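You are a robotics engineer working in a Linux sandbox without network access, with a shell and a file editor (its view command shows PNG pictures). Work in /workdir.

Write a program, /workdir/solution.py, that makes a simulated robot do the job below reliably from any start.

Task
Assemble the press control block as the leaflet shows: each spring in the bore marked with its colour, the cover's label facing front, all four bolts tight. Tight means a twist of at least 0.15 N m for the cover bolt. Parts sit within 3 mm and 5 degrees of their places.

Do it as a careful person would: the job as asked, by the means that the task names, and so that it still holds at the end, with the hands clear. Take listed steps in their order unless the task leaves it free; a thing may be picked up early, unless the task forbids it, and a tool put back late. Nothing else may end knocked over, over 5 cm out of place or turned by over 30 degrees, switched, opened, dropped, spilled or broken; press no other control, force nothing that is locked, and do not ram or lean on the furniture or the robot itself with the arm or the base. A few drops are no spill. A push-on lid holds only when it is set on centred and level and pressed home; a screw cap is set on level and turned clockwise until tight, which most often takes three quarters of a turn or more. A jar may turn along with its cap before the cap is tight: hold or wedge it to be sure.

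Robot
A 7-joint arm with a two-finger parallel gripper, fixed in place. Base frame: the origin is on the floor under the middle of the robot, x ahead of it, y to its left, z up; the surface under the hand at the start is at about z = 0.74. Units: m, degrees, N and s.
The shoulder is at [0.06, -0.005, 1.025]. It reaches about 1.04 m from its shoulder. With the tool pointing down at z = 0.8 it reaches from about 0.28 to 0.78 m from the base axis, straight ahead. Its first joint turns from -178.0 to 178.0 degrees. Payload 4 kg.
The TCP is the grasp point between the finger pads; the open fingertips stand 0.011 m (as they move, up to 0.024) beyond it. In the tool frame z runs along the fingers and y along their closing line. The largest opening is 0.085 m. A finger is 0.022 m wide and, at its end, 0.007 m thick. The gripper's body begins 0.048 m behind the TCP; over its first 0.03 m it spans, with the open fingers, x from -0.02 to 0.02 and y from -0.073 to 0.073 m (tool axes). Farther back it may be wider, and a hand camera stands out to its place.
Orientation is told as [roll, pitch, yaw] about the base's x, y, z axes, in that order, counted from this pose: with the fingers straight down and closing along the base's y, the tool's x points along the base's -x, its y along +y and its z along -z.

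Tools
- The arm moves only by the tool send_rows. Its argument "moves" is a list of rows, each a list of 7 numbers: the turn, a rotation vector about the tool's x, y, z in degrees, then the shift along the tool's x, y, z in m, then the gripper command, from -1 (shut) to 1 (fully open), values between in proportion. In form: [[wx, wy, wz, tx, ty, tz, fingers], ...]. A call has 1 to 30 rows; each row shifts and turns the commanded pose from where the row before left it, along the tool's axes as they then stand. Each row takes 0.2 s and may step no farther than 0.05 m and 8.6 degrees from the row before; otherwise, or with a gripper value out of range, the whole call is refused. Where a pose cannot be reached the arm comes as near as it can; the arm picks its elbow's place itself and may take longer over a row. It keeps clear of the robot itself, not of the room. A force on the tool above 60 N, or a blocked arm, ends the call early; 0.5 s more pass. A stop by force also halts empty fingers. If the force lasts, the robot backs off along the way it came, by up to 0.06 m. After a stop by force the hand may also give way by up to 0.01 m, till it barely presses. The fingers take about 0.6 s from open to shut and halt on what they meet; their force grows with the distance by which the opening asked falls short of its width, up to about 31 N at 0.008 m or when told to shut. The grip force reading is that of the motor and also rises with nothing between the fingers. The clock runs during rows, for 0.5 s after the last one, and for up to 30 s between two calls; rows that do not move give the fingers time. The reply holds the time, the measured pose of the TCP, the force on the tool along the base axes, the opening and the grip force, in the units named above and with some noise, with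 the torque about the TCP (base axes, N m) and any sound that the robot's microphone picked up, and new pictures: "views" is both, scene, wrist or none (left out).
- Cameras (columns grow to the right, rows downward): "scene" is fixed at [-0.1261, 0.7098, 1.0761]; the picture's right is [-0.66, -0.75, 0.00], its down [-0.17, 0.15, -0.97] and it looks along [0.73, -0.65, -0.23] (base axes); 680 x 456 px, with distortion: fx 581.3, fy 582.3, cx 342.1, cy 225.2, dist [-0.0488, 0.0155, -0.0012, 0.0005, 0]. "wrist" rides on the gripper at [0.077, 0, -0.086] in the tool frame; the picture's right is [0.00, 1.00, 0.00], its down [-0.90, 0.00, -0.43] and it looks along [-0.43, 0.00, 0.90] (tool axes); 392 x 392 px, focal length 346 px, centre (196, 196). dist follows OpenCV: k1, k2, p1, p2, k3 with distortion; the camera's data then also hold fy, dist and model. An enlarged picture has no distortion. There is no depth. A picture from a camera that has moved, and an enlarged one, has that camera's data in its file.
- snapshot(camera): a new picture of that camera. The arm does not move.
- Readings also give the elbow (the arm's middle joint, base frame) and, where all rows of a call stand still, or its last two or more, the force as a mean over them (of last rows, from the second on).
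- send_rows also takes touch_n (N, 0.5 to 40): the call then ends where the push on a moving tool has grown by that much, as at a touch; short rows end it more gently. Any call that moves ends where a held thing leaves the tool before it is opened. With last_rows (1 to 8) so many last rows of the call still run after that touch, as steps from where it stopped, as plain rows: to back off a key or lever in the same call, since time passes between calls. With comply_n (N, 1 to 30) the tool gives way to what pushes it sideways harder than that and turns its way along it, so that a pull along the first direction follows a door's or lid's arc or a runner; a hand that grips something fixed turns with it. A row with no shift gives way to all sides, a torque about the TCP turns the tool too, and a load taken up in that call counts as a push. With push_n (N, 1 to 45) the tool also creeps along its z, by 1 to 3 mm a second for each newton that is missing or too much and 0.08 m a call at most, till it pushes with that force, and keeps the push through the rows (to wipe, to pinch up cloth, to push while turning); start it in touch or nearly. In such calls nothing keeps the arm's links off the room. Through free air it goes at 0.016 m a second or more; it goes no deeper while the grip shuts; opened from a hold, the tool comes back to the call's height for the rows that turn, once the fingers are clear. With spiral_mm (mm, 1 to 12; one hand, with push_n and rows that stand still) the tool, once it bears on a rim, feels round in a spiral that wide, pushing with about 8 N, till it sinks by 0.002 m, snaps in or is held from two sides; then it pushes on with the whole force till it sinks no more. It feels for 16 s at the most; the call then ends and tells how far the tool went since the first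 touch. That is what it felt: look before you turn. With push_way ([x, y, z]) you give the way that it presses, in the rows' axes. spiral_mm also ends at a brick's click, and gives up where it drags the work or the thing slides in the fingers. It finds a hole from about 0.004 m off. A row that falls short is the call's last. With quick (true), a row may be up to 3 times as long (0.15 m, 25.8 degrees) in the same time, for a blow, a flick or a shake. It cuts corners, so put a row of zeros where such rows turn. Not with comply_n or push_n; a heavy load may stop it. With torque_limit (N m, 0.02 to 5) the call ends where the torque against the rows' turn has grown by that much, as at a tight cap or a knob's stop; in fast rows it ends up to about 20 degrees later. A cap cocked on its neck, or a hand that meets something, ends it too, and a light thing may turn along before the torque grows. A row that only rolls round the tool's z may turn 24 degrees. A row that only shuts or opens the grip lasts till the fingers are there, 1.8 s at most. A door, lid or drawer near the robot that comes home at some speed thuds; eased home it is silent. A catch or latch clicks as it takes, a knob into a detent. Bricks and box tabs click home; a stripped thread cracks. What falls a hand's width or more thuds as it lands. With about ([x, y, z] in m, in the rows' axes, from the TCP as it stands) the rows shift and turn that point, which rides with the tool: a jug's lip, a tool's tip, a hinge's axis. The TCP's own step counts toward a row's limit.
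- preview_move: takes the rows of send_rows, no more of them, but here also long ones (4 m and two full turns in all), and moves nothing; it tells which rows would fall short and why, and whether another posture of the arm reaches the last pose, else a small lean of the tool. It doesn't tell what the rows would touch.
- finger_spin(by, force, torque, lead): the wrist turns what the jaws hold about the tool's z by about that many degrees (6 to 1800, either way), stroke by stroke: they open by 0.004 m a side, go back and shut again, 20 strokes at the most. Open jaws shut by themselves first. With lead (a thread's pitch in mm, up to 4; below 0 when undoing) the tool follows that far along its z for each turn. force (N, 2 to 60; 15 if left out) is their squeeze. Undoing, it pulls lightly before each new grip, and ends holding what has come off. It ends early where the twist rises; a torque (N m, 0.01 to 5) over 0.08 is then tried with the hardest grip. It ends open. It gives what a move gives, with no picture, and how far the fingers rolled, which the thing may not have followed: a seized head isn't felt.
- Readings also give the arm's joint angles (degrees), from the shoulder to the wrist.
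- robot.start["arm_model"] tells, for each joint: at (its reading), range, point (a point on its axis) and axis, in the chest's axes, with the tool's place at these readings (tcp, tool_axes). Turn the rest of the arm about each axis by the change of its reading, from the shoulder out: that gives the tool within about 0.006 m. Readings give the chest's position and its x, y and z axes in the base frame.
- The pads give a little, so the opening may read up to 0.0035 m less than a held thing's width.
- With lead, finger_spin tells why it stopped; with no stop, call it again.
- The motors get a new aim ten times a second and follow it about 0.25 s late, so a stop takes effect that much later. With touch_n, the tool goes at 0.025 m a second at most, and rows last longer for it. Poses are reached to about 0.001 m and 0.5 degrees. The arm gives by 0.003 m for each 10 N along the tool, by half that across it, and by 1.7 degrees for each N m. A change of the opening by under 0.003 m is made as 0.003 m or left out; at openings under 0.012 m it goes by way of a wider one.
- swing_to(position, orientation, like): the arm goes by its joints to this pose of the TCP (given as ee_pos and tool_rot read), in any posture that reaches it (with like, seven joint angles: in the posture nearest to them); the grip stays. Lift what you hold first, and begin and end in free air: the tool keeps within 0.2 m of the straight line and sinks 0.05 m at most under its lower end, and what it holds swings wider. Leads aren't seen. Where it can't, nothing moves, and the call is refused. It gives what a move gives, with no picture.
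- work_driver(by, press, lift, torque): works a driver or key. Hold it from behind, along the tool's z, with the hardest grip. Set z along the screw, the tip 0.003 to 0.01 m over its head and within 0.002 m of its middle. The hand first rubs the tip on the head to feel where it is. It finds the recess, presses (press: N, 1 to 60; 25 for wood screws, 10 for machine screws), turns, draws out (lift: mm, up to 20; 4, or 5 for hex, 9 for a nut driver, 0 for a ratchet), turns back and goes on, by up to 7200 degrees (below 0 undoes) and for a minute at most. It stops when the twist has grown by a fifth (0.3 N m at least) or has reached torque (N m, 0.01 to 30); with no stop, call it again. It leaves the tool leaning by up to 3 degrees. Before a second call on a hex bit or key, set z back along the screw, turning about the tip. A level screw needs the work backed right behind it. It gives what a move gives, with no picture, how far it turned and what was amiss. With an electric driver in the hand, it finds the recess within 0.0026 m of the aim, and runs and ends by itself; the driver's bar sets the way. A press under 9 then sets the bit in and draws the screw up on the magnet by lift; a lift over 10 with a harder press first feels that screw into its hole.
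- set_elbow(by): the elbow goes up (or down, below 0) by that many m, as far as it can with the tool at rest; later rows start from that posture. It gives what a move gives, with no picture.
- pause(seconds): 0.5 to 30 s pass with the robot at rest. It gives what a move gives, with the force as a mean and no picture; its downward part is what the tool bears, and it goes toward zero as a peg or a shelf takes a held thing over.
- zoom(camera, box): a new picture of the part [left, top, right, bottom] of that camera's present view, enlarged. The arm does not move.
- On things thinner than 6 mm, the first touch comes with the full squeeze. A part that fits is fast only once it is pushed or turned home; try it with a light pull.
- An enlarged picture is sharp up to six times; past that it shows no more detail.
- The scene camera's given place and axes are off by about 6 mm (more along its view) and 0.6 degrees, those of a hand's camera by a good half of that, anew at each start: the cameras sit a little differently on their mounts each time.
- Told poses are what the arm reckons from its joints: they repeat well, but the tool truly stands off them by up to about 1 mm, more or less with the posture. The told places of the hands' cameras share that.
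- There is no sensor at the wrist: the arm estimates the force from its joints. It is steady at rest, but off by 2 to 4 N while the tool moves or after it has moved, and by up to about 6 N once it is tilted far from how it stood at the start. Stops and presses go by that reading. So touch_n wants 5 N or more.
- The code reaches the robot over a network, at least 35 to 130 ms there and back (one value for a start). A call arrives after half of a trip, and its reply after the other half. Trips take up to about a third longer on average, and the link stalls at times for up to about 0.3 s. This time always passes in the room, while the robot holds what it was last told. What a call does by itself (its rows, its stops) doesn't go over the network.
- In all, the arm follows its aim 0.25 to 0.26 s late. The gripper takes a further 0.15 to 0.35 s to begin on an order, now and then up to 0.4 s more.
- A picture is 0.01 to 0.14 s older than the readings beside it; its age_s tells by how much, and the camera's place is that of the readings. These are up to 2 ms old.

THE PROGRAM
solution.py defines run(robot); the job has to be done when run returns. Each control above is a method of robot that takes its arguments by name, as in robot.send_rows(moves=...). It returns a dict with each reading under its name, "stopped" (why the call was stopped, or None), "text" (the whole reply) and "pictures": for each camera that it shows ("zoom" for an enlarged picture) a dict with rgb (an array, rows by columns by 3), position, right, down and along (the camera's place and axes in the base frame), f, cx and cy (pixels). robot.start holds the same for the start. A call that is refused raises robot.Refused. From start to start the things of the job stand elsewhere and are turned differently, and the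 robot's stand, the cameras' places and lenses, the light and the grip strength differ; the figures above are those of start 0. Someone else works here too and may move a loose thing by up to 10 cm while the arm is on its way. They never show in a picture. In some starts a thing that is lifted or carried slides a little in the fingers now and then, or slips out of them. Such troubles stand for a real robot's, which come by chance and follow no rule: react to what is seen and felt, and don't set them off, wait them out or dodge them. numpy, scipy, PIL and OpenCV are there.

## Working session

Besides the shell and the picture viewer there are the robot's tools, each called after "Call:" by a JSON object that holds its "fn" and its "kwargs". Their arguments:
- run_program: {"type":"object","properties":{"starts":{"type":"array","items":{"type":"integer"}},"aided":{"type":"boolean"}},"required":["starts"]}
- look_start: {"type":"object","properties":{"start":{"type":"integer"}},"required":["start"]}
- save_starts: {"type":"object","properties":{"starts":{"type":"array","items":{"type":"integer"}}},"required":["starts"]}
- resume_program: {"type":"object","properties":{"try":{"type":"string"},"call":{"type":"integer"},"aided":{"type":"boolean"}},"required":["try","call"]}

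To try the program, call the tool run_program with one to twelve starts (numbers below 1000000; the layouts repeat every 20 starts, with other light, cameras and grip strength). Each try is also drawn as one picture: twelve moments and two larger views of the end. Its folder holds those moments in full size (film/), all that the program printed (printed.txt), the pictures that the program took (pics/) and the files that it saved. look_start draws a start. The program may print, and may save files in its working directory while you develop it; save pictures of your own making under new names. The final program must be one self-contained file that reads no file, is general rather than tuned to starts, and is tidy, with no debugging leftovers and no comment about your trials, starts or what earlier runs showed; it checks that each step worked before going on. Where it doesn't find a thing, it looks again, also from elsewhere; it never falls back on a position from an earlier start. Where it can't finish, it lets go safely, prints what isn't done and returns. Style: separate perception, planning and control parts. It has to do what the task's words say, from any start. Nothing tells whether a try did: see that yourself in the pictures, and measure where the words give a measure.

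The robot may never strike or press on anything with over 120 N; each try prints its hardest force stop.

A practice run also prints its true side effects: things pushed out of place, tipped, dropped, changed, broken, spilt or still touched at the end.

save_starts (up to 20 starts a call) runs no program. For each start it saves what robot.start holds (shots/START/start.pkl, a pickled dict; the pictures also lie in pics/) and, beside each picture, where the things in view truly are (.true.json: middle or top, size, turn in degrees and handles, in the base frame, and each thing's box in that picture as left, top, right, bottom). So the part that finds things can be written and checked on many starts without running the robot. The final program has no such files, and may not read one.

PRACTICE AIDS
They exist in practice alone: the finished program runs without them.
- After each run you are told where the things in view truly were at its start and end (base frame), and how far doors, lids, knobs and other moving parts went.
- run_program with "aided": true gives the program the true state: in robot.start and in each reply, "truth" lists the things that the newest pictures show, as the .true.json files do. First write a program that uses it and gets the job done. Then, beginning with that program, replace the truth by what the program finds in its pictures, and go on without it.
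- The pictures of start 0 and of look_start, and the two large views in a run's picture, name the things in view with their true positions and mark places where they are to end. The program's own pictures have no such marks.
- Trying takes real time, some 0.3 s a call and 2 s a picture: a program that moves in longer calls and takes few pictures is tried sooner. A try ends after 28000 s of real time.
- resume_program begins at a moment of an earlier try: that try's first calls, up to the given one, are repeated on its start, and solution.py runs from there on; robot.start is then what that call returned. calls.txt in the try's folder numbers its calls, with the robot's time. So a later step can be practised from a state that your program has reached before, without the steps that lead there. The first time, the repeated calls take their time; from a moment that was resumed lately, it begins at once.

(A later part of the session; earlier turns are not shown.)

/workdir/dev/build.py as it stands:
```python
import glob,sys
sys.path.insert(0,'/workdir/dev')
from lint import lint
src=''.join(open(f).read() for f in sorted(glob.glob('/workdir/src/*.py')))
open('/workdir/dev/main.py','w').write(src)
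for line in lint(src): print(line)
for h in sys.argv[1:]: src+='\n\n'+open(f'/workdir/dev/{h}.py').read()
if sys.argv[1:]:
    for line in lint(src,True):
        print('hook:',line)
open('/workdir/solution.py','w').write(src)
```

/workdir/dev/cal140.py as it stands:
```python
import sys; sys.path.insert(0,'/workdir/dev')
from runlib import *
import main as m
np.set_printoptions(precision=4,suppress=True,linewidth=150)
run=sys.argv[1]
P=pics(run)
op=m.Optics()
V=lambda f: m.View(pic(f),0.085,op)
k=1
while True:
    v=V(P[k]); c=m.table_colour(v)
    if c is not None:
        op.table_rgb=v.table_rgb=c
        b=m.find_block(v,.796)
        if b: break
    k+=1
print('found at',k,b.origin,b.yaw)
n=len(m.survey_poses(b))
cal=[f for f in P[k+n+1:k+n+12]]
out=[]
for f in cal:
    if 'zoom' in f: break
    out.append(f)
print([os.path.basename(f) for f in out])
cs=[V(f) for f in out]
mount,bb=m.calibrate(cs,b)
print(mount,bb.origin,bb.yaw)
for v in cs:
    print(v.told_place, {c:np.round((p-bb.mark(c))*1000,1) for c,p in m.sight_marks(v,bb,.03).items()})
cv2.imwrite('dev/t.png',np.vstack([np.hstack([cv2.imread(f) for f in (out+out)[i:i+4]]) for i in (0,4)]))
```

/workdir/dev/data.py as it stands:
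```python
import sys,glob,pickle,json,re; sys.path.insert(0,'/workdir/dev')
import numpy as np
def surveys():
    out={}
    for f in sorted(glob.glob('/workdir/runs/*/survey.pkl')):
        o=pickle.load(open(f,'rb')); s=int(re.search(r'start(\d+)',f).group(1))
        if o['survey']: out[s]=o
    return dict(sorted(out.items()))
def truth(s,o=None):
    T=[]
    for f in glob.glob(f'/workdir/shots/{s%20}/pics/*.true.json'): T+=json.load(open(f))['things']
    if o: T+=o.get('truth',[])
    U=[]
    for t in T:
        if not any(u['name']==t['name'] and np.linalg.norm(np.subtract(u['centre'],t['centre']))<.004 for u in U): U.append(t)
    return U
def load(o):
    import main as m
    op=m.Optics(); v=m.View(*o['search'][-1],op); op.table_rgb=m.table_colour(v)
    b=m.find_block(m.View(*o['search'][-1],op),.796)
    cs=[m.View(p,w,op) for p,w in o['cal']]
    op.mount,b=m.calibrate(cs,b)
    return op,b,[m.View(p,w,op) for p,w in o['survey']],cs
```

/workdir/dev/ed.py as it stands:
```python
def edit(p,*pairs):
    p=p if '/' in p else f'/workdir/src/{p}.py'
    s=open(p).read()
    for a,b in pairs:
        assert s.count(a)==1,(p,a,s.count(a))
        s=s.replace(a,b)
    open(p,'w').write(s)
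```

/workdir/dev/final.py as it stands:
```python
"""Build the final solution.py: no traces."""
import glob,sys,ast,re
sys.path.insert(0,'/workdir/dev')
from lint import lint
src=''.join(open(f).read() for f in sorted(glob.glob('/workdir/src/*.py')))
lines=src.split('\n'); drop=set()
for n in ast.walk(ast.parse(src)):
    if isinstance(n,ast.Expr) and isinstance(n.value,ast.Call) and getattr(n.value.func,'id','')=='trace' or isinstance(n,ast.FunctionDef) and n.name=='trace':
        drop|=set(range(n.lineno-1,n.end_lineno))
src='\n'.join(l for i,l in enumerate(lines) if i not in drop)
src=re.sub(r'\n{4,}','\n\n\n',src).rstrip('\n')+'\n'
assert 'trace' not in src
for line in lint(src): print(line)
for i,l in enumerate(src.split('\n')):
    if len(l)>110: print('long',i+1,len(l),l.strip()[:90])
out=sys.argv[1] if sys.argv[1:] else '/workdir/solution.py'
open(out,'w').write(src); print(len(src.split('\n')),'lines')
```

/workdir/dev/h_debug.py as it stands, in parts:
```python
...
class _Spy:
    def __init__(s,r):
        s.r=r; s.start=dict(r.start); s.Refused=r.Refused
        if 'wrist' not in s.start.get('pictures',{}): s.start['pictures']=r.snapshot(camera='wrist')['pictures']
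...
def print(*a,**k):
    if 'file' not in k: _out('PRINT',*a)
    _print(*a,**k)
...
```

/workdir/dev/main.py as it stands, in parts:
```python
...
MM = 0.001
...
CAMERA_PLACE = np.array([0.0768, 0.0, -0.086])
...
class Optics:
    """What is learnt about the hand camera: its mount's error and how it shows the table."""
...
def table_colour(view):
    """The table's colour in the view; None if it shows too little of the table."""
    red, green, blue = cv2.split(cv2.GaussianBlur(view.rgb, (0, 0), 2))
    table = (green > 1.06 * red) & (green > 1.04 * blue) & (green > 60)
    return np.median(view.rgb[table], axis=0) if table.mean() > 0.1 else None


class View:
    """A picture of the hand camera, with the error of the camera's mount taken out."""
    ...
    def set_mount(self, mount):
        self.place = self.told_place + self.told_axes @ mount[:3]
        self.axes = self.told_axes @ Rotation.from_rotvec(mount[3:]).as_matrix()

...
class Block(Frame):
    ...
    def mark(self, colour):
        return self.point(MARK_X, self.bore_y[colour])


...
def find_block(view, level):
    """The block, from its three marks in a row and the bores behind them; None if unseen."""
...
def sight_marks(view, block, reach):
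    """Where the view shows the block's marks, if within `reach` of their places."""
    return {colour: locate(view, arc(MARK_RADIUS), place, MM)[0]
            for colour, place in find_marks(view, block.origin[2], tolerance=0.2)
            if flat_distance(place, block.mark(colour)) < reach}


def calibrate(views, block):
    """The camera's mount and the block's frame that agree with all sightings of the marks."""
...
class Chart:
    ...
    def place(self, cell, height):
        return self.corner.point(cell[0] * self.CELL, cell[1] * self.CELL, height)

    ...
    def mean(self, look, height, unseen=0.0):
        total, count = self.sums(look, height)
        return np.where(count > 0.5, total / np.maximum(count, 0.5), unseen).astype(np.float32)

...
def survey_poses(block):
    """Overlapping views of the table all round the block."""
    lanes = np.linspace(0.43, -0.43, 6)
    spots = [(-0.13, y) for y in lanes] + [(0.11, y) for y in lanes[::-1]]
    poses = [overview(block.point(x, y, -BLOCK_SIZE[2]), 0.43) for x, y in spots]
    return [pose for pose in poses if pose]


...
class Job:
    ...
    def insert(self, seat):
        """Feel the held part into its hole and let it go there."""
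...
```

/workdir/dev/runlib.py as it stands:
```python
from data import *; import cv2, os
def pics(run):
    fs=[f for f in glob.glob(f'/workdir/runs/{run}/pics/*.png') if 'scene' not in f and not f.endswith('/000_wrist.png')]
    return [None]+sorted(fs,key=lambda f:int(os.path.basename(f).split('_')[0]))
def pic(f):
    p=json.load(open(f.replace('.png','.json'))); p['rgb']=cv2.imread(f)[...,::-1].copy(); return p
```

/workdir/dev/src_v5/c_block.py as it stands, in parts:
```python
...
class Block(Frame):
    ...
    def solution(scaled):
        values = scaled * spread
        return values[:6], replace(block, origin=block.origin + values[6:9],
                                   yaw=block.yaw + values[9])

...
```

```bash
cd /workdir; cat > dev/mounts.py <<'E'
import pickle,glob,sys,numpy as np
sys.path.insert(0,'dev'); import main as m
from scipy.spatial.transform import Rotation as R
np.set_printoptions(precision=2,suppress=True)
for f in sorted(glob.glob('shots/*/start.pkl'),key=lambda f:int(f.split('/')[1])):
    s=pickle.load(open(f,'rb')); p=s['pictures']['wrist']
    ax=R.from_euler('xyz',s['tool_rot'],degrees=True).as_matrix()@m.TOOL_DOWN
    print(f.split('/')[1], (np.array(p['position'])-s['ee_pos'])@ax*1000, np.array(p['along'])@ax, p['f'], s['grip_width'])
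E
python3 dev/mounts.py | tail -8; grep -n "def locate" -A16 src/b_view.py; sed -n 78,96p src/a_model.py
```

```text
13 [ 77.15   0.31 -85.57] [-0.43  0.    0.9 ] 345.5 0.0852
14 [ 76.9  -0.2 -86.1] [-0.43 -0.    0.9 ] 345.5 0.0852
15 [ 76.6    0.27 -86.  ] [-0.43  0.    0.9 ] 345.5 0.0851
16 [ 76.6    0.17 -85.9 ] [-0.43  0.    0.9 ] 345.5 0.0852
17 [ 77.    0.5 -86.1] [-0.43 -0.    0.9 ] 345.5 0.0851
18 [ 76.4    0.13 -86.  ] [-0.43  0.    0.9 ] 345.5 0.0851
19 [ 77.2   -0.65 -85.9 ] [-0.43  0.    0.9 ] 345.5 0.0851
140 [ 73.   -0.1 -79.1] [-0.43  0.    0.9 ] 345.5 0.0851
235:def locate(view, outline, near, reach):
236-    """Find an outline that lies level within `reach` of `near`: its place and how well it fits."""
237-    step = max(1.5 * view.pixel_size(near), reach / 80)
238-    shifts = level_shifts(reach, step)
239-    rough = near + shifts[np.argmax(shift_scores(view, outline.placed(near), shifts))]
240-    shift, share = fit_outline([view], lambda xy: outline.placed(rough + (*xy, 0)),
241-                               (0, 0), (MM, MM))
242-    return rough + (*shift, 0), share
243-
244-
    def radius_at(self, depth):
        return np.where(depth < self.grip_depth, self.radius, self.foot_radius)


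CAGE = Kind("cage", "grey", 15.5, 54, 15.5, grip_depth=16, mouth=0, seated=10,
            rings=((15, 0), (10.1, 0), (9.1, -1)), foot_rings=((14.1, 0), (6.1, 0)), ribbed=(44, 51))
POPPET = Kind("poppet", "grey", 9, 54, 9, grip_depth=16, mouth=10, seated=18,
              rings=((9, -0.5), (8.5, 0), (7.1, 0), (6.3, -0.8)), foot_rings=((9, -1.2), (7.85, 0)),
              ribbed=(8, 24))
SPRINGS = {colour: Kind(f"{colour} spring", colour, 6, 38, 6, grip_depth=13, mouth=18, seated=26,
                        rings=((5.7, -1), (3.6, -1)), raised=7) for colour in COLOURS}
ORIFICE = Kind("orifice", "brass", 6, 24, 6, grip_depth=9, mouth=0, seated=12,
               rings=((5, 0), (6, -1), (1.2, 0)))
DOWEL = Kind("dowel", "grey", 5, 30, 5, grip_depth=11, mouth=0, seated=14, rings=((4, 0), (5, -1)))
BOLT = Kind("bolt", "dark", 6.5, 53, 4, grip_depth=8, mouth=32, seated=40,
            rings=((6.4, -0.6), (3.6, 0)), foot_rings=((3.2, 0), (6.4, -45)), raised=5)
BOLT_THREAD = 5 * MM
PARTS_LIST = {CAGE: 3, POPPET: 3, **dict.fromkeys(SPRINGS.values(), 1), ORIFICE: 1, DOWEL: 2, BOLT: 4}
```

Call:
{"fn": "save_starts", "kwargs": {"starts": [120,121,122,123,124,125,126,127,128,129,130,131,132,133,134,135,136,137,138,139]}}

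```text
shots/120: start.pkl, pics/000_scene.true.json, pics/000_wrist.true.json
shots/121: start.pkl, pics/000_scene.true.json, pics/000_wrist.true.json
shots/122: start.pkl, pics/000_scene.true.json, pics/000_wrist.true.json
shots/123: start.pkl, pics/000_scene.true.json, pics/000_wrist.true.json
shots/124: start.pkl, pics/000_scene.true.json, pics/000_wrist.true.json
shots/125: start.pkl, pics/000_scene.true.json, pics/000_wrist.true.json
shots/126: start.pkl, pics/000_scene.true.json, pics/000_wrist.true.json
shots/127: start.pkl, pics/000_scene.true.json, pics/000_wrist.true.json
shots/128: start.pkl, pics/000_scene.true.json, pics/000_wrist.true.json
shots/129: start.pkl, pics/000_scene.true.json, pics/000_wrist.true.json
shots/130: start.pkl, pics/000_scene.true.json, pics/000_wrist.true.json
shots/131: start.pkl, pics/000_scene.true.json, pics/000_wrist.true.json
shots/132: start.pkl, pics/000_scene.true.json, pics/000_wrist.true.json
shots/133: start.pkl, pics/000_scene.true.json, pics/000_wrist.true.json
shots/134: start.pkl, pics/000_scene.true.json, pics/000_wrist.true.json
shots/135: start.pkl, pics/000_scene.true.json, pics/000_wrist.true.json
shots/136: start.pkl, pics/000_scene.true.json, pics/000_wrist.true.json
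shots/137: start.pkl, pics/000_scene.true.json, pics/000_wrist.true.json
shots/138: start.pkl, pics/000_scene.true.json, pics/000_wrist.true.json
shots/139: start.pkl, pics/000_scene.true.json, pics/000_wrist.true.json
```

Call:
{"fn": "save_starts", "kwargs": {"starts": [100,101,102,103,104,105,106,107,108,109,110,111,141,142,143,144,145,146,147,40]}}

```text
shots/100: start.pkl, pics/000_scene.true.json, pics/000_wrist.true.json
shots/101: start.pkl, pics/000_scene.true.json, pics/000_wrist.true.json
shots/102: start.pkl, pics/000_scene.true.json, pics/000_wrist.true.json
shots/103: start.pkl, pics/000_scene.true.json, pics/000_wrist.true.json
shots/104: start.pkl, pics/000_scene.true.json, pics/000_wrist.true.json
shots/105: start.pkl, pics/000_scene.true.json, pics/000_wrist.true.json
shots/106: start.pkl, pics/000_scene.true.json, pics/000_wrist.true.json
shots/107: start.pkl, pics/000_scene.true.json, pics/000_wrist.true.json
shots/108: start.pkl, pics/000_scene.true.json, pics/000_wrist.true.json
shots/109: start.pkl, pics/000_scene.true.json, pics/000_wrist.true.json
shots/110: start.pkl, pics/000_scene.true.json, pics/000_wrist.true.json
shots/111: start.pkl, pics/000_scene.true.json, pics/000_wrist.true.json
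shots/141: start.pkl, pics/000_scene.true.json, pics/000_wrist.true.json
shots/142: start.pkl, pics/000_scene.true.json, pics/000_wrist.true.json
shots/143: start.pkl, pics/000_scene.true.json, pics/000_wrist.true.json
shots/144: start.pkl, pics/000_scene.true.json, pics/000_wrist.true.json
shots/145: start.pkl, pics/000_scene.true.json, pics/000_wrist.true.json
shots/146: start.pkl, pics/000_scene.true.json, pics/000_wrist.true.json
shots/147: start.pkl, pics/000_scene.true.json, pics/000_wrist.true.json
shots/40: start.pkl, pics/000_scene.true.json, pics/000_wrist.true.json
```

```bash
cd /workdir; python3 dev/mounts.py; grep -n "CAMERA_PLACE\|CAMERA_AXES\|CAMERA_ALONG" src/*.py
```

```text
0 [ 76.2  -0.5 -86.2] [-0.43  0.    0.9 ] 345.5 0.0852
1 [ 76.35  -0.05 -85.83] [-0.43 -0.    0.9 ] 345.5 0.0852
2 [ 77.05   0.4  -86.23] [-0.43  0.    0.9 ] 345.5 0.0851
3 [ 77.45   0.18 -85.97] [-0.43 -0.    0.9 ] 345.5 0.0852
4 [ 77.2   -0.52 -86.3 ] [-0.43  0.    0.9 ] 345.5 0.0851
5 [ 77.3    0.03 -85.8 ] [-0.43  0.    0.9 ] 345.5 0.0851
6 [ 76.65  -0.3  -85.83] [-0.43 -0.    0.9 ] 345.5 0.0851
7 [ 76.3  -0.4 -85.9] [-0.43  0.    0.9 ] 345.5 0.0852
8 [ 76.5    0.23 -85.7 ] [-0.43  0.    0.9 ] 345.5 0.0853
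9 [ 77.1   -0.45 -86.  ] [-0.43  0.    0.9 ] 345.5 0.0852
10 [ 76.9  -0.5 -85.9] [-0.43 -0.    0.9 ] 345.5 0.0851
11 [ 77.15   0.29 -86.03] [-0.43 -0.    0.9 ] 345.5 0.0853
12 [ 76.3   -0.37 -85.1 ] [-0.43 -0.    0.9 ] 345.5 0.0851
13 [ 77.15   0.31 -85.57] [-0.43  0.    0.9 ] 345.5 0.0852
14 [ 76.9  -0.2 -86.1] [-0.43 -0.    0.9 ] 345.5 0.0852
15 [ 76.6    0.27 -86.  ] [-0.43  0.    0.9 ] 345.5 0.0851
16 [ 76.6    0.17 -85.9 ] [-0.43  0.    0.9 ] 345.5 0.0852
17 [ 77.    0.5 -86.1] [-0.43 -0.    0.9 ] 345.5 0.0851
18 [ 76.4    0.13 -86.  ] [-0.43  0.    0.9 ] 345.5 0.0851
19 [ 77.2   -0.65 -85.9 ] [-0.43  0.    0.9 ] 345.5 0.0851
40 [ 76.5  -0.6 -85.8] [-0.43 -0.    0.9 ] 345.5 0.0853
100 [ 76.9   0.6 -85.8] [-0.43  0.    0.9 ] 345.5 0.0853
101 [ 76.4   0.4 -86.1] [-0.43  0.    0.9 ] 345.5 0.0851
102 [ 77.3  -0.2 -86. ] [-0.43  0.    0.9 ] 345.5 0.0852
103 [ 77.35  -0.24 -85.77] [-0.43  0.    0.9 ] 345.5 0.0851
104 [ 77.1  -0.4 -86.1] [-0.43  0.    0.9 ] 345.5 0.0853
105 [ 77.2   -0.13 -86.07] [-0.43 -0.    0.9 ] 345.5 0.0852
106 [ 76.5  -0.2 -85.9] [-0.43 -0.    0.9 ] 345.5 0.0852
107 [ 76.6   -0.37 -85.9 ] [-0.43 -0.    0.9 ] 345.5 0.0851
108 [ 76.95  -0.3  -86.03] [-0.43 -0.    0.9 ] 345.5 0.0851
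109 [ 76.5   0.  -85.9] [-0.43  0.    0.9 ] 345.5 0.085
110 [ 75.75  -0.12 -85.73] [-0.43 -0.    0.9 ] 345.5 0.0853
111 [ 76.4    0.13 -85.8 ] [-0.43 -0.    0.9 ] 345.5 0.0851
120 [ 77.45  -0.45 -85.86] [-0.43  0.    0.9 ] 345.5 0.0851
121 [ 77.5   -0.14 -85.9 ] [-0.43  0.    0.9 ] 345.5 0.0853
122 [ 77.    0.7 -86. ] [-0.43 -0.    0.9 ] 345.5 0.0853
123 [ 77.2    0.03 -86.1 ] [-0.43  0.    0.9 ] 345.5 0.0851
124 [ 77.45  -0.21 -85.76] [-0.43  0.    0.9 ] 345.5 0.0851
125 [ 76.45   0.5  -85.83] [-0.43  0.    0.9 ] 345.5 0.0852
126 [ 77.3   0.  -86. ] [-0.43 -0.    0.9 ] 345.5 0.0853
127 [ 77.05  -0.3  -85.83] [-0.43 -0.    0.9 ] 345.5 0.0852
128 [ 76.35   0.3  -86.13] [-0.43 -0.    0.9 ] 345.5 0.0852
129 [ 77.35   0.3  -85.44] [-0.43  0.    0.9 ] 345.5 0.0851
130 [ 76.8  -0.7 -85.8] [-0.43  0.    0.9 ] 345.5 0.0853
131 [ 77.1   -0.27 -85.7 ] [-0.43 -0.    0.9 ] 345.5 0.0853
132 [ 76.9   0.4 -85.8] [-0.43  0.    0.9 ] 345.5 0.0851
133 [ 76.95   0.33 -86.13] [-0.43 -0.    0.9 ] 345.5 0.0851
134 [ 76.5  -0.5 -86.1] [-0.43  0.    0.9 ] 345.5 0.0853
135 [ 76.95  -0.77 -86.03] [-0.43 -0.    0.9 ] 345.5 0.0851
136 [ 76.55   0.3  -85.93] [-0.43  0.    0.9 ] 345.5 0.0851
137 [ 76.35  -0.43 -85.93] [-0.43  0.    0.9 ] 345.5 0.0852
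138 [ 77.     0.67 -85.9 ] [-0.43  0.    0.9 ] 345.5 0.0851
139 [ 76.2    0.25 -86.1 ] [-0.43  0.    0.9 ] 345.5 0.0852
140 [ 73.   -0.1 -79.1] [-0.43  0.    0.9 ] 345.5 0.0851
141 [ 77.1   0.5 -85.8] [-0.43 -0.    0.9 ] 345.5 0.0852
142 [ 76.5   0.2 -86.1] [-0.43 -0.    0.9 ] 345.5 0.0853
143 [ 77.15  -0.73 -86.03] [-0.43  0.    0.9 ] 345.5 0.0853
144 [ 76.75   0.4  -86.03] [-0.43 -0.    0.9 ] 345.5 0.0852
145 [ 76.45   0.2  -85.83] [-0.43 -0.    0.9 ] 345.5 0.0851
146 [ 76.95   0.25 -85.83] [-0.43 -0.    0.9 ] 345.5 0.0853
147 [ 77.4   -0.16 -86.  ] [-0.43  0.    0.9 ] 345.5 0.0851
src/a_model.py:298:CAMERA_PLACE = np.array([0.0768, 0.0, -0.086])
src/a_model.py:299:CAMERA_ALONG = unit(np.array([-0.4293, 0.0, 0.9031]))
src/a_model.py:300:CAMERA_AXES = np.array([(0, 1, 0), np.cross(CAMERA_ALONG, (0, 1, 0)), CAMERA_ALONG]).T
src/b_view.py:37:        self.tool_axes = self.told_axes @ CAMERA_AXES.T
src/b_view.py:38:        self.tool_place = self.told_place - self.tool_axes @ CAMERA_PLACE
src/f_reach.py:62:    return Pose(target - axes @ (CAMERA_PLACE + distance * CAMERA_ALONG), heading, lean)
src/g_plan.py:63:    seen = (rim - CAMERA_PLACE) @ CAMERA_AXES
src/g_plan.py:64:    rays = CAMERA_PLACE + np.linspace(0.2, 1, 60)[:, None, None] * (rim - CAMERA_PLACE)
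src/g_plan.py:287:        facing = abs(pose.axes @ CAMERA_ALONG @ turn_z(cover.yaw)[:, 0])
src/g_plan.py:405:        sight = target - np.outer(np.linspace(0, 0.2, 80), pose.axes @ CAMERA_ALONG)
src/g_plan.py:414:        ray = pose.axes @ CAMERA_ALONG
src/g_plan.py:415:        if all(ray @ other.axes @ CAMERA_ALONG < np.cos(np.radians(23)) for other in chosen):
src/h_arm.py:152:        seen = ((np.atleast_2d(points) - self.place) @ self.axes - CAMERA_PLACE) @ CAMERA_AXES
src/i_job.py:360:            direction = bearing(pose.axes @ CAMERA_ALONG)
```

```bash
cd /workdir; python3 - <<'E'
import json,glob,sys,numpy as np
sys.path.insert(0,'dev'); import main as m
from scipy.spatial.transform import Rotation as R
ax=R.from_euler('xyz',[0.2,10.2,-176.5],degrees=True).as_matrix()@m.TOOL_DOWN
for f in sorted(glob.glob('runs/051_start140/pics/*.json')):
    p=json.load(open(f))
    if 'position' in p and 'scene' not in f: print(f,np.round((np.array(p['position'])-[0.5108,0.1114,0.7884])@ax*1000,1))
E
cat > dev/cal2.py <<'E'
import sys; sys.path.insert(0,'/workdir/dev')
from runlib import *
import main as m
np.set_printoptions(precision=2,suppress=True,linewidth=170)
for run in sorted(glob.glob('runs/050_*')+glob.glob('runs/048_*')):
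    run=os.path.basename(run); P=pics(run); op=m.Optics()
    V=lambda f: m.View(pic(f),0.085,op)
    k=1
    while True:
        v=V(P[k]); c=m.table_colour(v)
        if c is not None:
            op.table_rgb=v.table_rgb=c
            b=m.find_block(v,.796)
            if b: break
        k+=1
    n=len(m.survey_poses(b)); out=[]
    for f in P[k+n+1:k+n+9]:
        if 'zoom' in f: break
        out.append(f)
    cs=[V(f) for f in out]
    res=[]
    for it in range(2):
        mount,b=m.calibrate(cs,b)
        for v in cs: v.set_mount(mount)
        r=np.array([(p-b.mark(c))[:2] for v in cs for c,p in m.sight_marks(v,b,.03).items()])*1000
        res.append(f"{mount[:3]*1000} {b.origin*1000} rms {np.sqrt((r**2).mean()):.2f}")
    print(run[-3:],len(cs),' | '.join(res))
E
time python3 dev/cal2.py
```

```text
runs/051_start140/pics/558_wrist.json [ 74.1   0.2 -78.9]
runs/051_start140/pics/559_zoom.json [ 74.1   0.2 -78.9]
124 8 [-0.98  1.63  4.36] [629.41 100.24 794.56] rms 0.21 | [-0.95  1.63  4.07] [629.34 100.26 794.71] rms 0.21
125 8 [1.66 2.56 8.04] [580.1  100.79 795.65] rms 0.29 | [2.05 2.5  7.78] [580.02 100.68 795.94] rms 0.27
126 8 [-3.49  3.5   9.48] [579.62  50.08 795.79] rms 0.20 | [-3.65  3.21  9.32] [579.48  50.1  795.94] rms 0.16
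127 8 [ 3.71  1.07 -0.57] [579.79  99.31 796.24] rms 0.24 | [ 3.76  1.11 -0.57] [579.81  99.34 796.26] rms 0.24
128 8 [-1.17  1.52 13.02] [579.92 149.97 795.78] rms 0.21 | [-1.14  1.43 12.66] [579.86 149.92 796.04] rms 0.19
129 8 [-2.52  2.16  2.42] [629.38   0.12 795.9 ] rms 0.24 | [-2.52  1.99  2.57] [629.33   0.11 795.88] rms 0.24
130 8 [-4.35  3.57  3.8 ] [580.2   50.17 795.99] rms 0.14 | [-4.35  3.57  3.73] [580.18  50.16 796.  ] rms 0.14
131 8 [-4.38  0.38  5.28] [579.41 100.09 796.31] rms 0.34 | [-4.61  0.15  5.07] [579.3  100.08 796.52] rms 0.33
132 8 [0.84 1.13 4.24] [579.83  50.84 796.02] rms 0.21 | [0.86 0.98 4.03] [579.74  50.81 796.08] rms 0.20
133 8 [0.19 1.62 1.8 ] [580.16 -48.99 796.19] rms 0.13 | [0.2  1.63 1.79] [580.15 -48.98 796.19] rms 0.13
134 8 [-0.12 -3.47 -4.36] [579.89 149.46 795.79] rms 0.27 | [-0.35 -3.47 -4.75] [580.07 149.41 796.11] rms 0.22
135 8 [ 0.44  1.15 -0.45] [579.98 150.4  796.31] rms 0.24 | [ 0.56  1.11 -0.26] [579.99 150.41 796.29] rms 0.23
136 8 [-1.25 -0.4  -1.09] [630.46 150.81 796.93] rms 0.24 | [-1.28 -0.44 -1.04] [630.45 150.81 796.91] rms 0.24
137 8 [ 1.    1.87 -2.89] [580.1   49.92 795.88] rms 0.21 | [ 1.13  2.12 -2.8 ] [580.16  49.94 795.83] rms 0.20
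138 8 [-5.34  0.19 -0.83] [579.88   0.08 795.85] rms 0.24 | [-5.31  0.25 -0.78] [579.89   0.09 795.76] rms 0.24
139 8 [ 3.61 -2.65 -5.57] [445.39 445.74 795.76] rms 0.18 | [ 3.62 -2.53 -5.42] [445.45 445.86 795.61] rms 0.16
140 8 [  1.07   1.28 -16.13] [579.95 150.05 795.56] rms 0.41 | [  0.88   1.85 -15.56] [580.48 149.88 795.25] rms 0.11
141 8 [ 2.37 -2.33  1.59] [580.4   49.79 795.97] rms 0.18 | [ 2.36 -2.37  1.55] [580.37  49.78 796.02] rms 0.18
142 8 [ 2.78 -4.21  5.84] [580.44 -49.84 795.57] rms 0.17 | [ 2.76 -4.11  5.76] [580.39 -49.86 795.61] rms 0.16
143 8 [ 1.37 -1.81 -0.03] [579.8   49.89 795.63] rms 0.27 | [ 1.32 -1.84 -0.07] [579.81  49.89 795.63] rms 0.27
144 8 [ 0.  -2.6 -1.7] [630.9  100.12 796.31] rms 0.23 | [-0.03 -2.63 -1.62] [630.92 100.16 796.33] rms 0.23
145 8 [-2.94 -2.55  2.83] [580.66  99.97 796.05] rms 0.12 | [-2.96 -2.52  2.79] [580.63  99.97 796.08] rms 0.12
146 8 [-2.32 -1.57  0.21] [580.32  50.85 795.89] rms 0.14 | [-2.31 -1.59  0.22] [580.32  50.84 795.89] rms 0.14
147 8 [-1.18  1.46 -1.2 ] [578.24 100.36 797.06] rms 0.18 | [-1.17  1.48 -1.18] [578.24 100.35 797.05] rms 0.18
real	0m37.264s
user	0m36.007s
sys	0m0.889s
```

```bash
cd /workdir; cp -r src dev/src_v6; grep -n "View(" src/*.py; cat > dev/e60.py <<'E'
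import sys; sys.path.insert(0,'/workdir/dev')
from ed import edit
edit('b_view',
('''    def __init__(self, picture, opening, optics):''','''    def __init__(self, picture, reading, opening, optics):'''),
('''        self.tool_place = self.told_place - self.tool_axes @ CAMERA_PLACE
        self.set_mount(optics.mount)
''','''        self.tool_place = self.refined(reading)
        self.set_mount(optics.mount)

    def refined(self, reading):
        """The arm's reading of the tool's place, corrected by the camera's place, which is finer.

        Where the two differ by more than a reading can, the camera sits off its usual place.
        """
        gap = (self.told_place - self.tool_axes @ CAMERA_PLACE - reading) @ self.told_axes
        return reading + self.told_axes @ np.where(np.abs(gap) < READING_ERROR, gap, 0)
'''),
('''"brass": (0.6, -0.7)}
''','''"brass": (0.6, -0.7)}
READING_ERROR = 2 * MM
'''))
edit('h_arm',
('''View(picture, self.opening, self.optics)''','''View(picture, self.place, self.opening, self.optics)'''))
edit('c_block',
('''def calibrate(views, block):
    """The camera's mount and the block's frame that agree with all sightings of the marks."""''',
'''def calibrate(views, block, passes=2):
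    """The camera's mount and the block's frame that agree with all sightings of the marks.

    Each further pass sights the marks anew, through the mount that the last one gave.
    """'''),
('''    spread = np.array([5 * MM] * 3 + [0.008] * 3 + [0.03] * 3 + [5.0])''',
'''    spread = np.array([5 * MM, 5 * MM, 8 * MM] + [0.008] * 3 + [0.03] * 3 + [5.0])'''),
('''        return None
    return solution(fit.x)
''','''        return None
    mount, placed = solution(fit.x)
    return passes > 1 and calibrate(views, placed, passes - 1) or (mount, placed)
'''))
E
python3 dev/e60.py; sed -n '/^def calibrate/,$p' src/c_block.py; python3 dev/build.py h_debug; sed -i 's/m.View(pic(f),0.085,op)/m.View(pic(f),np.zeros(3),0.085,op)/' dev/cal2.py dev/cal140.py; cat dev/h_debug.py | head -40
```

```text
src/h_arm.py:141:        view = View(picture, self.opening, self.optics)
def calibrate(views, block, passes=2):
    """The camera's mount and the block's frame that agree with all sightings of the marks.

    Each further pass sights the marks anew, through the mount that the last one gave.
    """
    sightings = [(view, colour, view.project(place)) for view in views
                 for colour, place in sight_marks(view, block, reach=0.03).items()]
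    if len({id(view) for view, _, _ in sightings}) < 0.7 * len(views):
        return None
    spread = np.array([5 * MM, 5 * MM, 8 * MM] + [0.008] * 3 + [0.03] * 3 + [5.0])

    def solution(scaled):
        values = scaled * spread
        return values[:6], replace(block, origin=block.origin + values[6:9],
                                   yaw=block.yaw + values[9])

    def misfit(scaled):
        mount, placed = solution(scaled)
        for view in views:
            view.set_mount(mount)
        gaps = [(view.project(placed.mark(colour)) - pixel) * view.pixel_size(placed.mark(colour))
                for view, colour, pixel in sightings]
        return np.r_[np.ravel(gaps) / (0.3 * MM), scaled]

    fit = least_squares(misfit, np.zeros(10), loss="soft_l1", f_scale=2.0)
    if np.median(np.abs(fit.fun[:-10])) > 2.5:
        return None
    mount, placed = solution(fit.x)
    return passes > 1 and calibrate(views, placed, passes - 1) or (mount, placed)


import time as _time, traceback as _tb
_S={'truth':[],'t':0,'n':0,'t0':_time.time()}
_NAME={'cage':'valve cage','poppet':'hollow poppet','dowel':'dowel pin','orifice':'brass orifice','bolt':'cover bolt','tight bolt':'cover bolt','cover':'control cover','key':'key',**{f'{c} spring':f'{c} poppet spring' for c in COLOURS}}
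_log=open('trace.txt','w'); _q=open('joints.txt','w')
def _out(*a):
    print('%.0f p%d'%(_S['t'],_S['n']),*a,file=_log,flush=True)
def trace(*words,**values):
    extra=''
    if words[0] in('HAND','SEAT') and _S['truth']:
        T=[t for t in _S['truth'] if _NAME[words[1]] in t['name']]
        if T:
            top=values['top']/1000; t=min(T,key=lambda t:np.linalg.norm(t['centre']-top))
            L=next((k.length for k in (CAGE,POPPET,DOWEL,ORIFICE,BOLT,*SPRINGS.values()) if words[1].endswith(k.name)),.062 if words[1]=='key' else .032)
            d=(np.array(t['centre'])+UP*L/2-top)@turn_z(values.get('heading',0))*1000
            extra='TRUE d=%s tilt=%s yaw=%s'%(np.round(d,1).tolist(),t.get('tilt'),t.get('yaw'))
    if words[0]=='EXAM' and _S['truth']:
        T=[t for t in _S['truth'] if _NAME[words[1]] in t['name']]
        if T:
            t=min(T,key=lambda t:np.linalg.norm(t['centre']-values.get('mid',values['near'])/1000))
            extra='TRUE %s tilt=%s yaw=%s'%(t['centre'],t.get('tilt'),t.get('yaw'))
    _out(*words,*['%s=%s'%(k,np.round(np.array(v,float),2).tolist()) for k,v in values.items()],extra)
class _Spy:
    def __init__(s,r):
        s.r=r; s.start=dict(r.start); s.Refused=r.Refused
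        if 'wrist' not in s.start.get('pictures',{}): s.start['pictures']=r.snapshot(camera='wrist')['pictures']
    def __getattr__(s,name):
        f=getattr(s.r,name)
        def call(**k):
            r=f(**k)
            if r.get('pictures'): _S['n']+=1; _S['truth']=r.get('truth') or []
            _S['t']=r.get('time',_S['t'])
            if 'joint angles' in r: _q.write('%.1f %s %s %s\n'%(_S['t'],name,r['ee_pos'],r['joint angles'])); _q.flush()
            if r.get('stopped') and ('as was asked' not in r['stopped'] or 'torque_limit' in k): _out('STOP',name,r['stopped'],r.get('ee_pos'),r.get('grip_width'))
            for key in r:
                if 'sound' in key or 'heard' in key: _out('SOUND',key,r[key])
            return r
        return call
import pickle as _pk
_identify=identify; _ex=[]
def _pic(v): return dict(rgb=v.rgb.astype(np.uint8),f=v.focal,cx=v.centre[0],cy=v.centre[1],position=v.told_place,right=v.told_axes[:,0],down=v.told_axes[:,1],along=v.told_axes[:,2])
```

Call:
{"fn": "run_program", "kwargs": {"starts": [140], "aided": true}}

```text
start 140: the program ran to its end; ended at 1425 s after 952 calls; force stops 0; side effects: none; picture: runs/056_start140/film.png
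truly, at the start (base frame, m): valve cage middle [0.666, 0.271, 0.767], turned -66.0 degrees; hollow poppet middle [0.434, 0.325, 0.767], turned -10.0 degrees; green poppet spring middle [0.605, 0.335, 0.766], turned -90.0 degrees; valve cage middle [0.682, 0.334, 0.767], turned 115.0 degrees; hollow poppet middle [0.68, 0.412, 0.767], turned -100.0 degrees; red poppet spring middle [0.605, 0.427, 0.766], turned -90.0 degrees; valve cage middle [0.359, 0.377, 0.767], turned 57.0 degrees; hollow poppet middle [0.453, 0.199, 0.767], turned -92.0 degrees; blue poppet spring middle [0.605, 0.381, 0.766], turned -90.0 degrees; dowel pin middle [0.717, 0.024, 0.755], turned -172.0 degrees; dowel pin middle [0.711, -0.098, 0.755], turned -154.0 degrees; brass orifice middle [0.513, 0.109, 0.752], turned 154.0 degrees; blue control cover middle [0.492, -0.079, 0.756], turned 47.0 degrees; cover bolt middle [0.625, -0.16, 0.771], turned -90.0 degrees; cover bolt middle [0.625, -0.202, 0.771], turned -90.0 degrees; cover bolt middle [0.625, -0.244, 0.771], turned -90.0 degrees
truly, at the end (base frame, m): blue control cover middle [0.58, 0.15, 0.812], turned -90.0 degrees; cover bolt middle [0.562, 0.068, 0.809], turned 30.0 degrees; cover bolt middle [0.598, 0.068, 0.809], turned 3.0 degrees; cover bolt middle [0.562, 0.232, 0.809], turned 55.0 degrees; cover bolt middle [0.598, 0.232, 0.809], turned -178.0 degrees; steel press block middle [0.58, 0.15, 0.768], turned -90.0 degrees; press control leaflet middle [0.862, 0.281, 0.873], turned -89.0 degrees; red hex key middle [0.535, -0.26, 0.785], turned -90.0 degrees
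poppet in the red bore: it slipped out of the fingers
dowel 1: it slipped out of the fingers
bolt 1: it slipped out of the fingers
The block is assembled.
sim 1425 real 2316 pics 148
```

```bash
cd /workdir; d=$(ls -d runs/053_*); cat $d/printed.txt; grep -E "HAND|SEAT|insert|took|cover on" $d/trace.txt | cut -c1-170 | head -70
```

```text
ls: cannot access 'runs/053_*': No such file or directory
cat: /printed.txt: No such file or directory
grep: /trace.txt: No such file or directory
```

```bash
cd /workdir; d=runs/056_start140; grep -E "HAND|insert|cover on" $d/trace.txt | cut -c1-150 | head -44; python3 dev/final.py; cp solution.py dev/final_b.py; diff dev/final_a.py dev/final_b.py; uptime
```

```text
77 p23 HAND cage top=[580.88, 206.09, 885.31] heading=271.57 TRUE d=[0.1, 0.1, -0.3] tilt=1 yaw=1.0
85 p23 insert entry=36.38 force=[0.7, -0.9, 0.7] 
106 p26 HAND cage top=[580.75, 149.1, 886.06] heading=266.08 TRUE d=[0.1, -0.7, 0.9] tilt=0 yaw=92.0
112 p26 insert entry=36.33 force=[-0.5, 0.9, 0.2] 
134 p29 HAND cage top=[580.95, 93.36, 884.46] heading=270.23 TRUE d=[0.4, -1.0, 0.5] tilt=0 yaw=177.0
141 p29 insert entry=33.71 force=[-0.6, 0.6, 1.0] 
160 p32 HAND poppet top=[582.0, 205.69, 885.7] heading=271.55 TRUE d=[-0.3, -1.0, 0.3] tilt=1 yaw=41.0
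168 p32 insert entry=34.79 force=[0.2, 0.8, 1.5] 
252 p52 HAND poppet top=[580.34, 150.09, 885.57] heading=266.1 TRUE d=[0.1, -0.3, 0.4] tilt=1 yaw=-27.0
260 p52 insert entry=35.22 force=[0.0, -0.3, 1.7] 
280 p55 HAND poppet top=[580.98, 94.69, 884.74] heading=270.25 TRUE d=[0.7, -1.0, 0.3] tilt=1 yaw=-43.0
288 p55 insert entry=32.44 force=[-0.8, -1.4, 2.5] 
310 p58 HAND green spring top=[581.3, 206.34, 869.02] heading=271.58 TRUE d=[0.3, -0.3, -0.0] tilt=2 yaw=-30.0
318 p58 insert entry=22.97 force=[-1.1, 1.4, 2.4] 
339 p61 HAND red spring top=[580.57, 150.63, 869.4] heading=266.08 TRUE d=[-0.3, -0.6, 0.6] tilt=2 yaw=-44.0
346 p61 insert entry=22.89 force=[-0.1, 0.3, 3.6] 
362 p64 HAND blue spring top=[580.55, 94.99, 868.51] heading=270.27 TRUE d=[-0.0, -0.5, 0.5] tilt=1 yaw=-35.0
367 p64 insert entry=22.18 force=[-2.0, -1.5, 2.3] 
390 p67 HAND orifice top=[597.16, 121.93, 857.22] heading=272.82 TRUE d=[-0.1, -0.2, -0.2] tilt=1 yaw=-117.0
398 p67 insert entry=9.55 force=[-0.3, -0.8, 2.6] 
562 p93 HAND dowel top=[597.13, 177.37, 862.55] heading=268.32 TRUE d=[0.4, -0.1, 1.5] tilt=179 yaw=-61.0
570 p93 insert entry=15.05 force=[0.4, -0.5, 1.4] 
594 p96 HAND dowel top=[563.85, 122.02, 860.95] heading=263.61 TRUE d=[0.1, -0.8, 0.0] tilt=0 yaw=-80.0
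599 p96 insert entry=1.74 force=[-0.4, -0.9, 2.0] 
601 p97 HAND dowel top=[563.51, 122.06, 861.28] heading=263.59 TRUE d=[0.1, -0.5, -0.3] tilt=0 yaw=-80.0
608 p97 insert entry=1.81 force=[-1.2, -0.7, 2.6] 
612 p98 HAND dowel top=[564.99, 121.62, 862.39] heading=263.57 TRUE d=[-0.4, -0.0, 0.6] tilt=0 yaw=-81.0
619 p98 insert entry=1.8 force=[-0.3, -0.5, 0.9] 
621 p99 HAND dowel top=[564.49, 121.72, 861.51] heading=263.57 TRUE d=[-0.2, -0.5, 0.5] tilt=2 yaw=-81.0
629 p99 insert entry=1.88 force=[-0.1, 0.1, 1.7] 
631 p100 HAND dowel top=[564.03, 121.78, 861.78] heading=263.58 TRUE d=[-0.2, -0.1, 0.2] tilt=2 yaw=-81.0
638 p100 insert entry=6.31 force=[1.8, -2.1, 2.2] 
662 p104 HAND cover top=[612.3, 150.07, 863.03] heading=89.7 TRUE d=[-0.1, 0.3, 1.0] tilt=0 yaw=-90.0
665 p104 cover on short=0.0 force=[-0.1, -1.2, -3.1] 
843 p130 insert entry=39.25 force=[-1.4, 0.8, 2.1] 
880 p133 insert entry=39.59 force=[-2.1, 0.9, 0.1] 
915 p136 insert entry=39.56 force=[-1.7, 1.4, 2.2] 
943 p139 insert entry=39.54 force=[-1.5, 0.2, 1.6] 
2658 lines
373a374
> READING_ERROR = 2 * MM
393c394
<     def __init__(self, picture, opening, optics):
---
>     def __init__(self, picture, reading, opening, optics):
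404c405
<         self.tool_place = self.told_place - self.tool_axes @ CAMERA_PLACE
---
>         self.tool_place = self.refined(reading)
406a408,415
>     def refined(self, reading):
>         """The arm's reading of the tool's place, corrected by the camera's place, which is finer.
> 
>         Where the two differ by more than a reading can, the camera sits off its usual place.
>         """
>         gap = (self.told_place - self.tool_axes @ CAMERA_PLACE - reading) @ self.told_axes
>         return reading + self.told_axes @ np.where(np.abs(gap) < READING_ERROR, gap, 0)
> 
680,681c689,693
< def calibrate(views, block):
<     """The camera's mount and the block's frame that agree with all sightings of the marks."""
---
> def calibrate(views, block, passes=2):
>     """The camera's mount and the block's frame that agree with all sightings of the marks.
> 
>     Each further pass sights the marks anew, through the mount that the last one gave.
>     """
686c698
<     spread = np.array([5 * MM] * 3 + [0.008] * 3 + [0.03] * 3 + [5.0])
---
>     spread = np.array([5 * MM, 5 * MM, 8 * MM] + [0.008] * 3 + [0.03] * 3 + [5.0])
704c716,717
<     return solution(fit.x)
---
>     mount, placed = solution(fit.x)
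>     return passes > 1 and calibrate(views, placed, passes - 1) or (mount, placed)
2109c2122
<         view = View(picture, self.opening, self.optics)
---
>         view = View(picture, self.place, self.opening, self.optics)
 04:19:19 up 20:18,  0 users,  load average: 0.13, 0.04, 0.01
```

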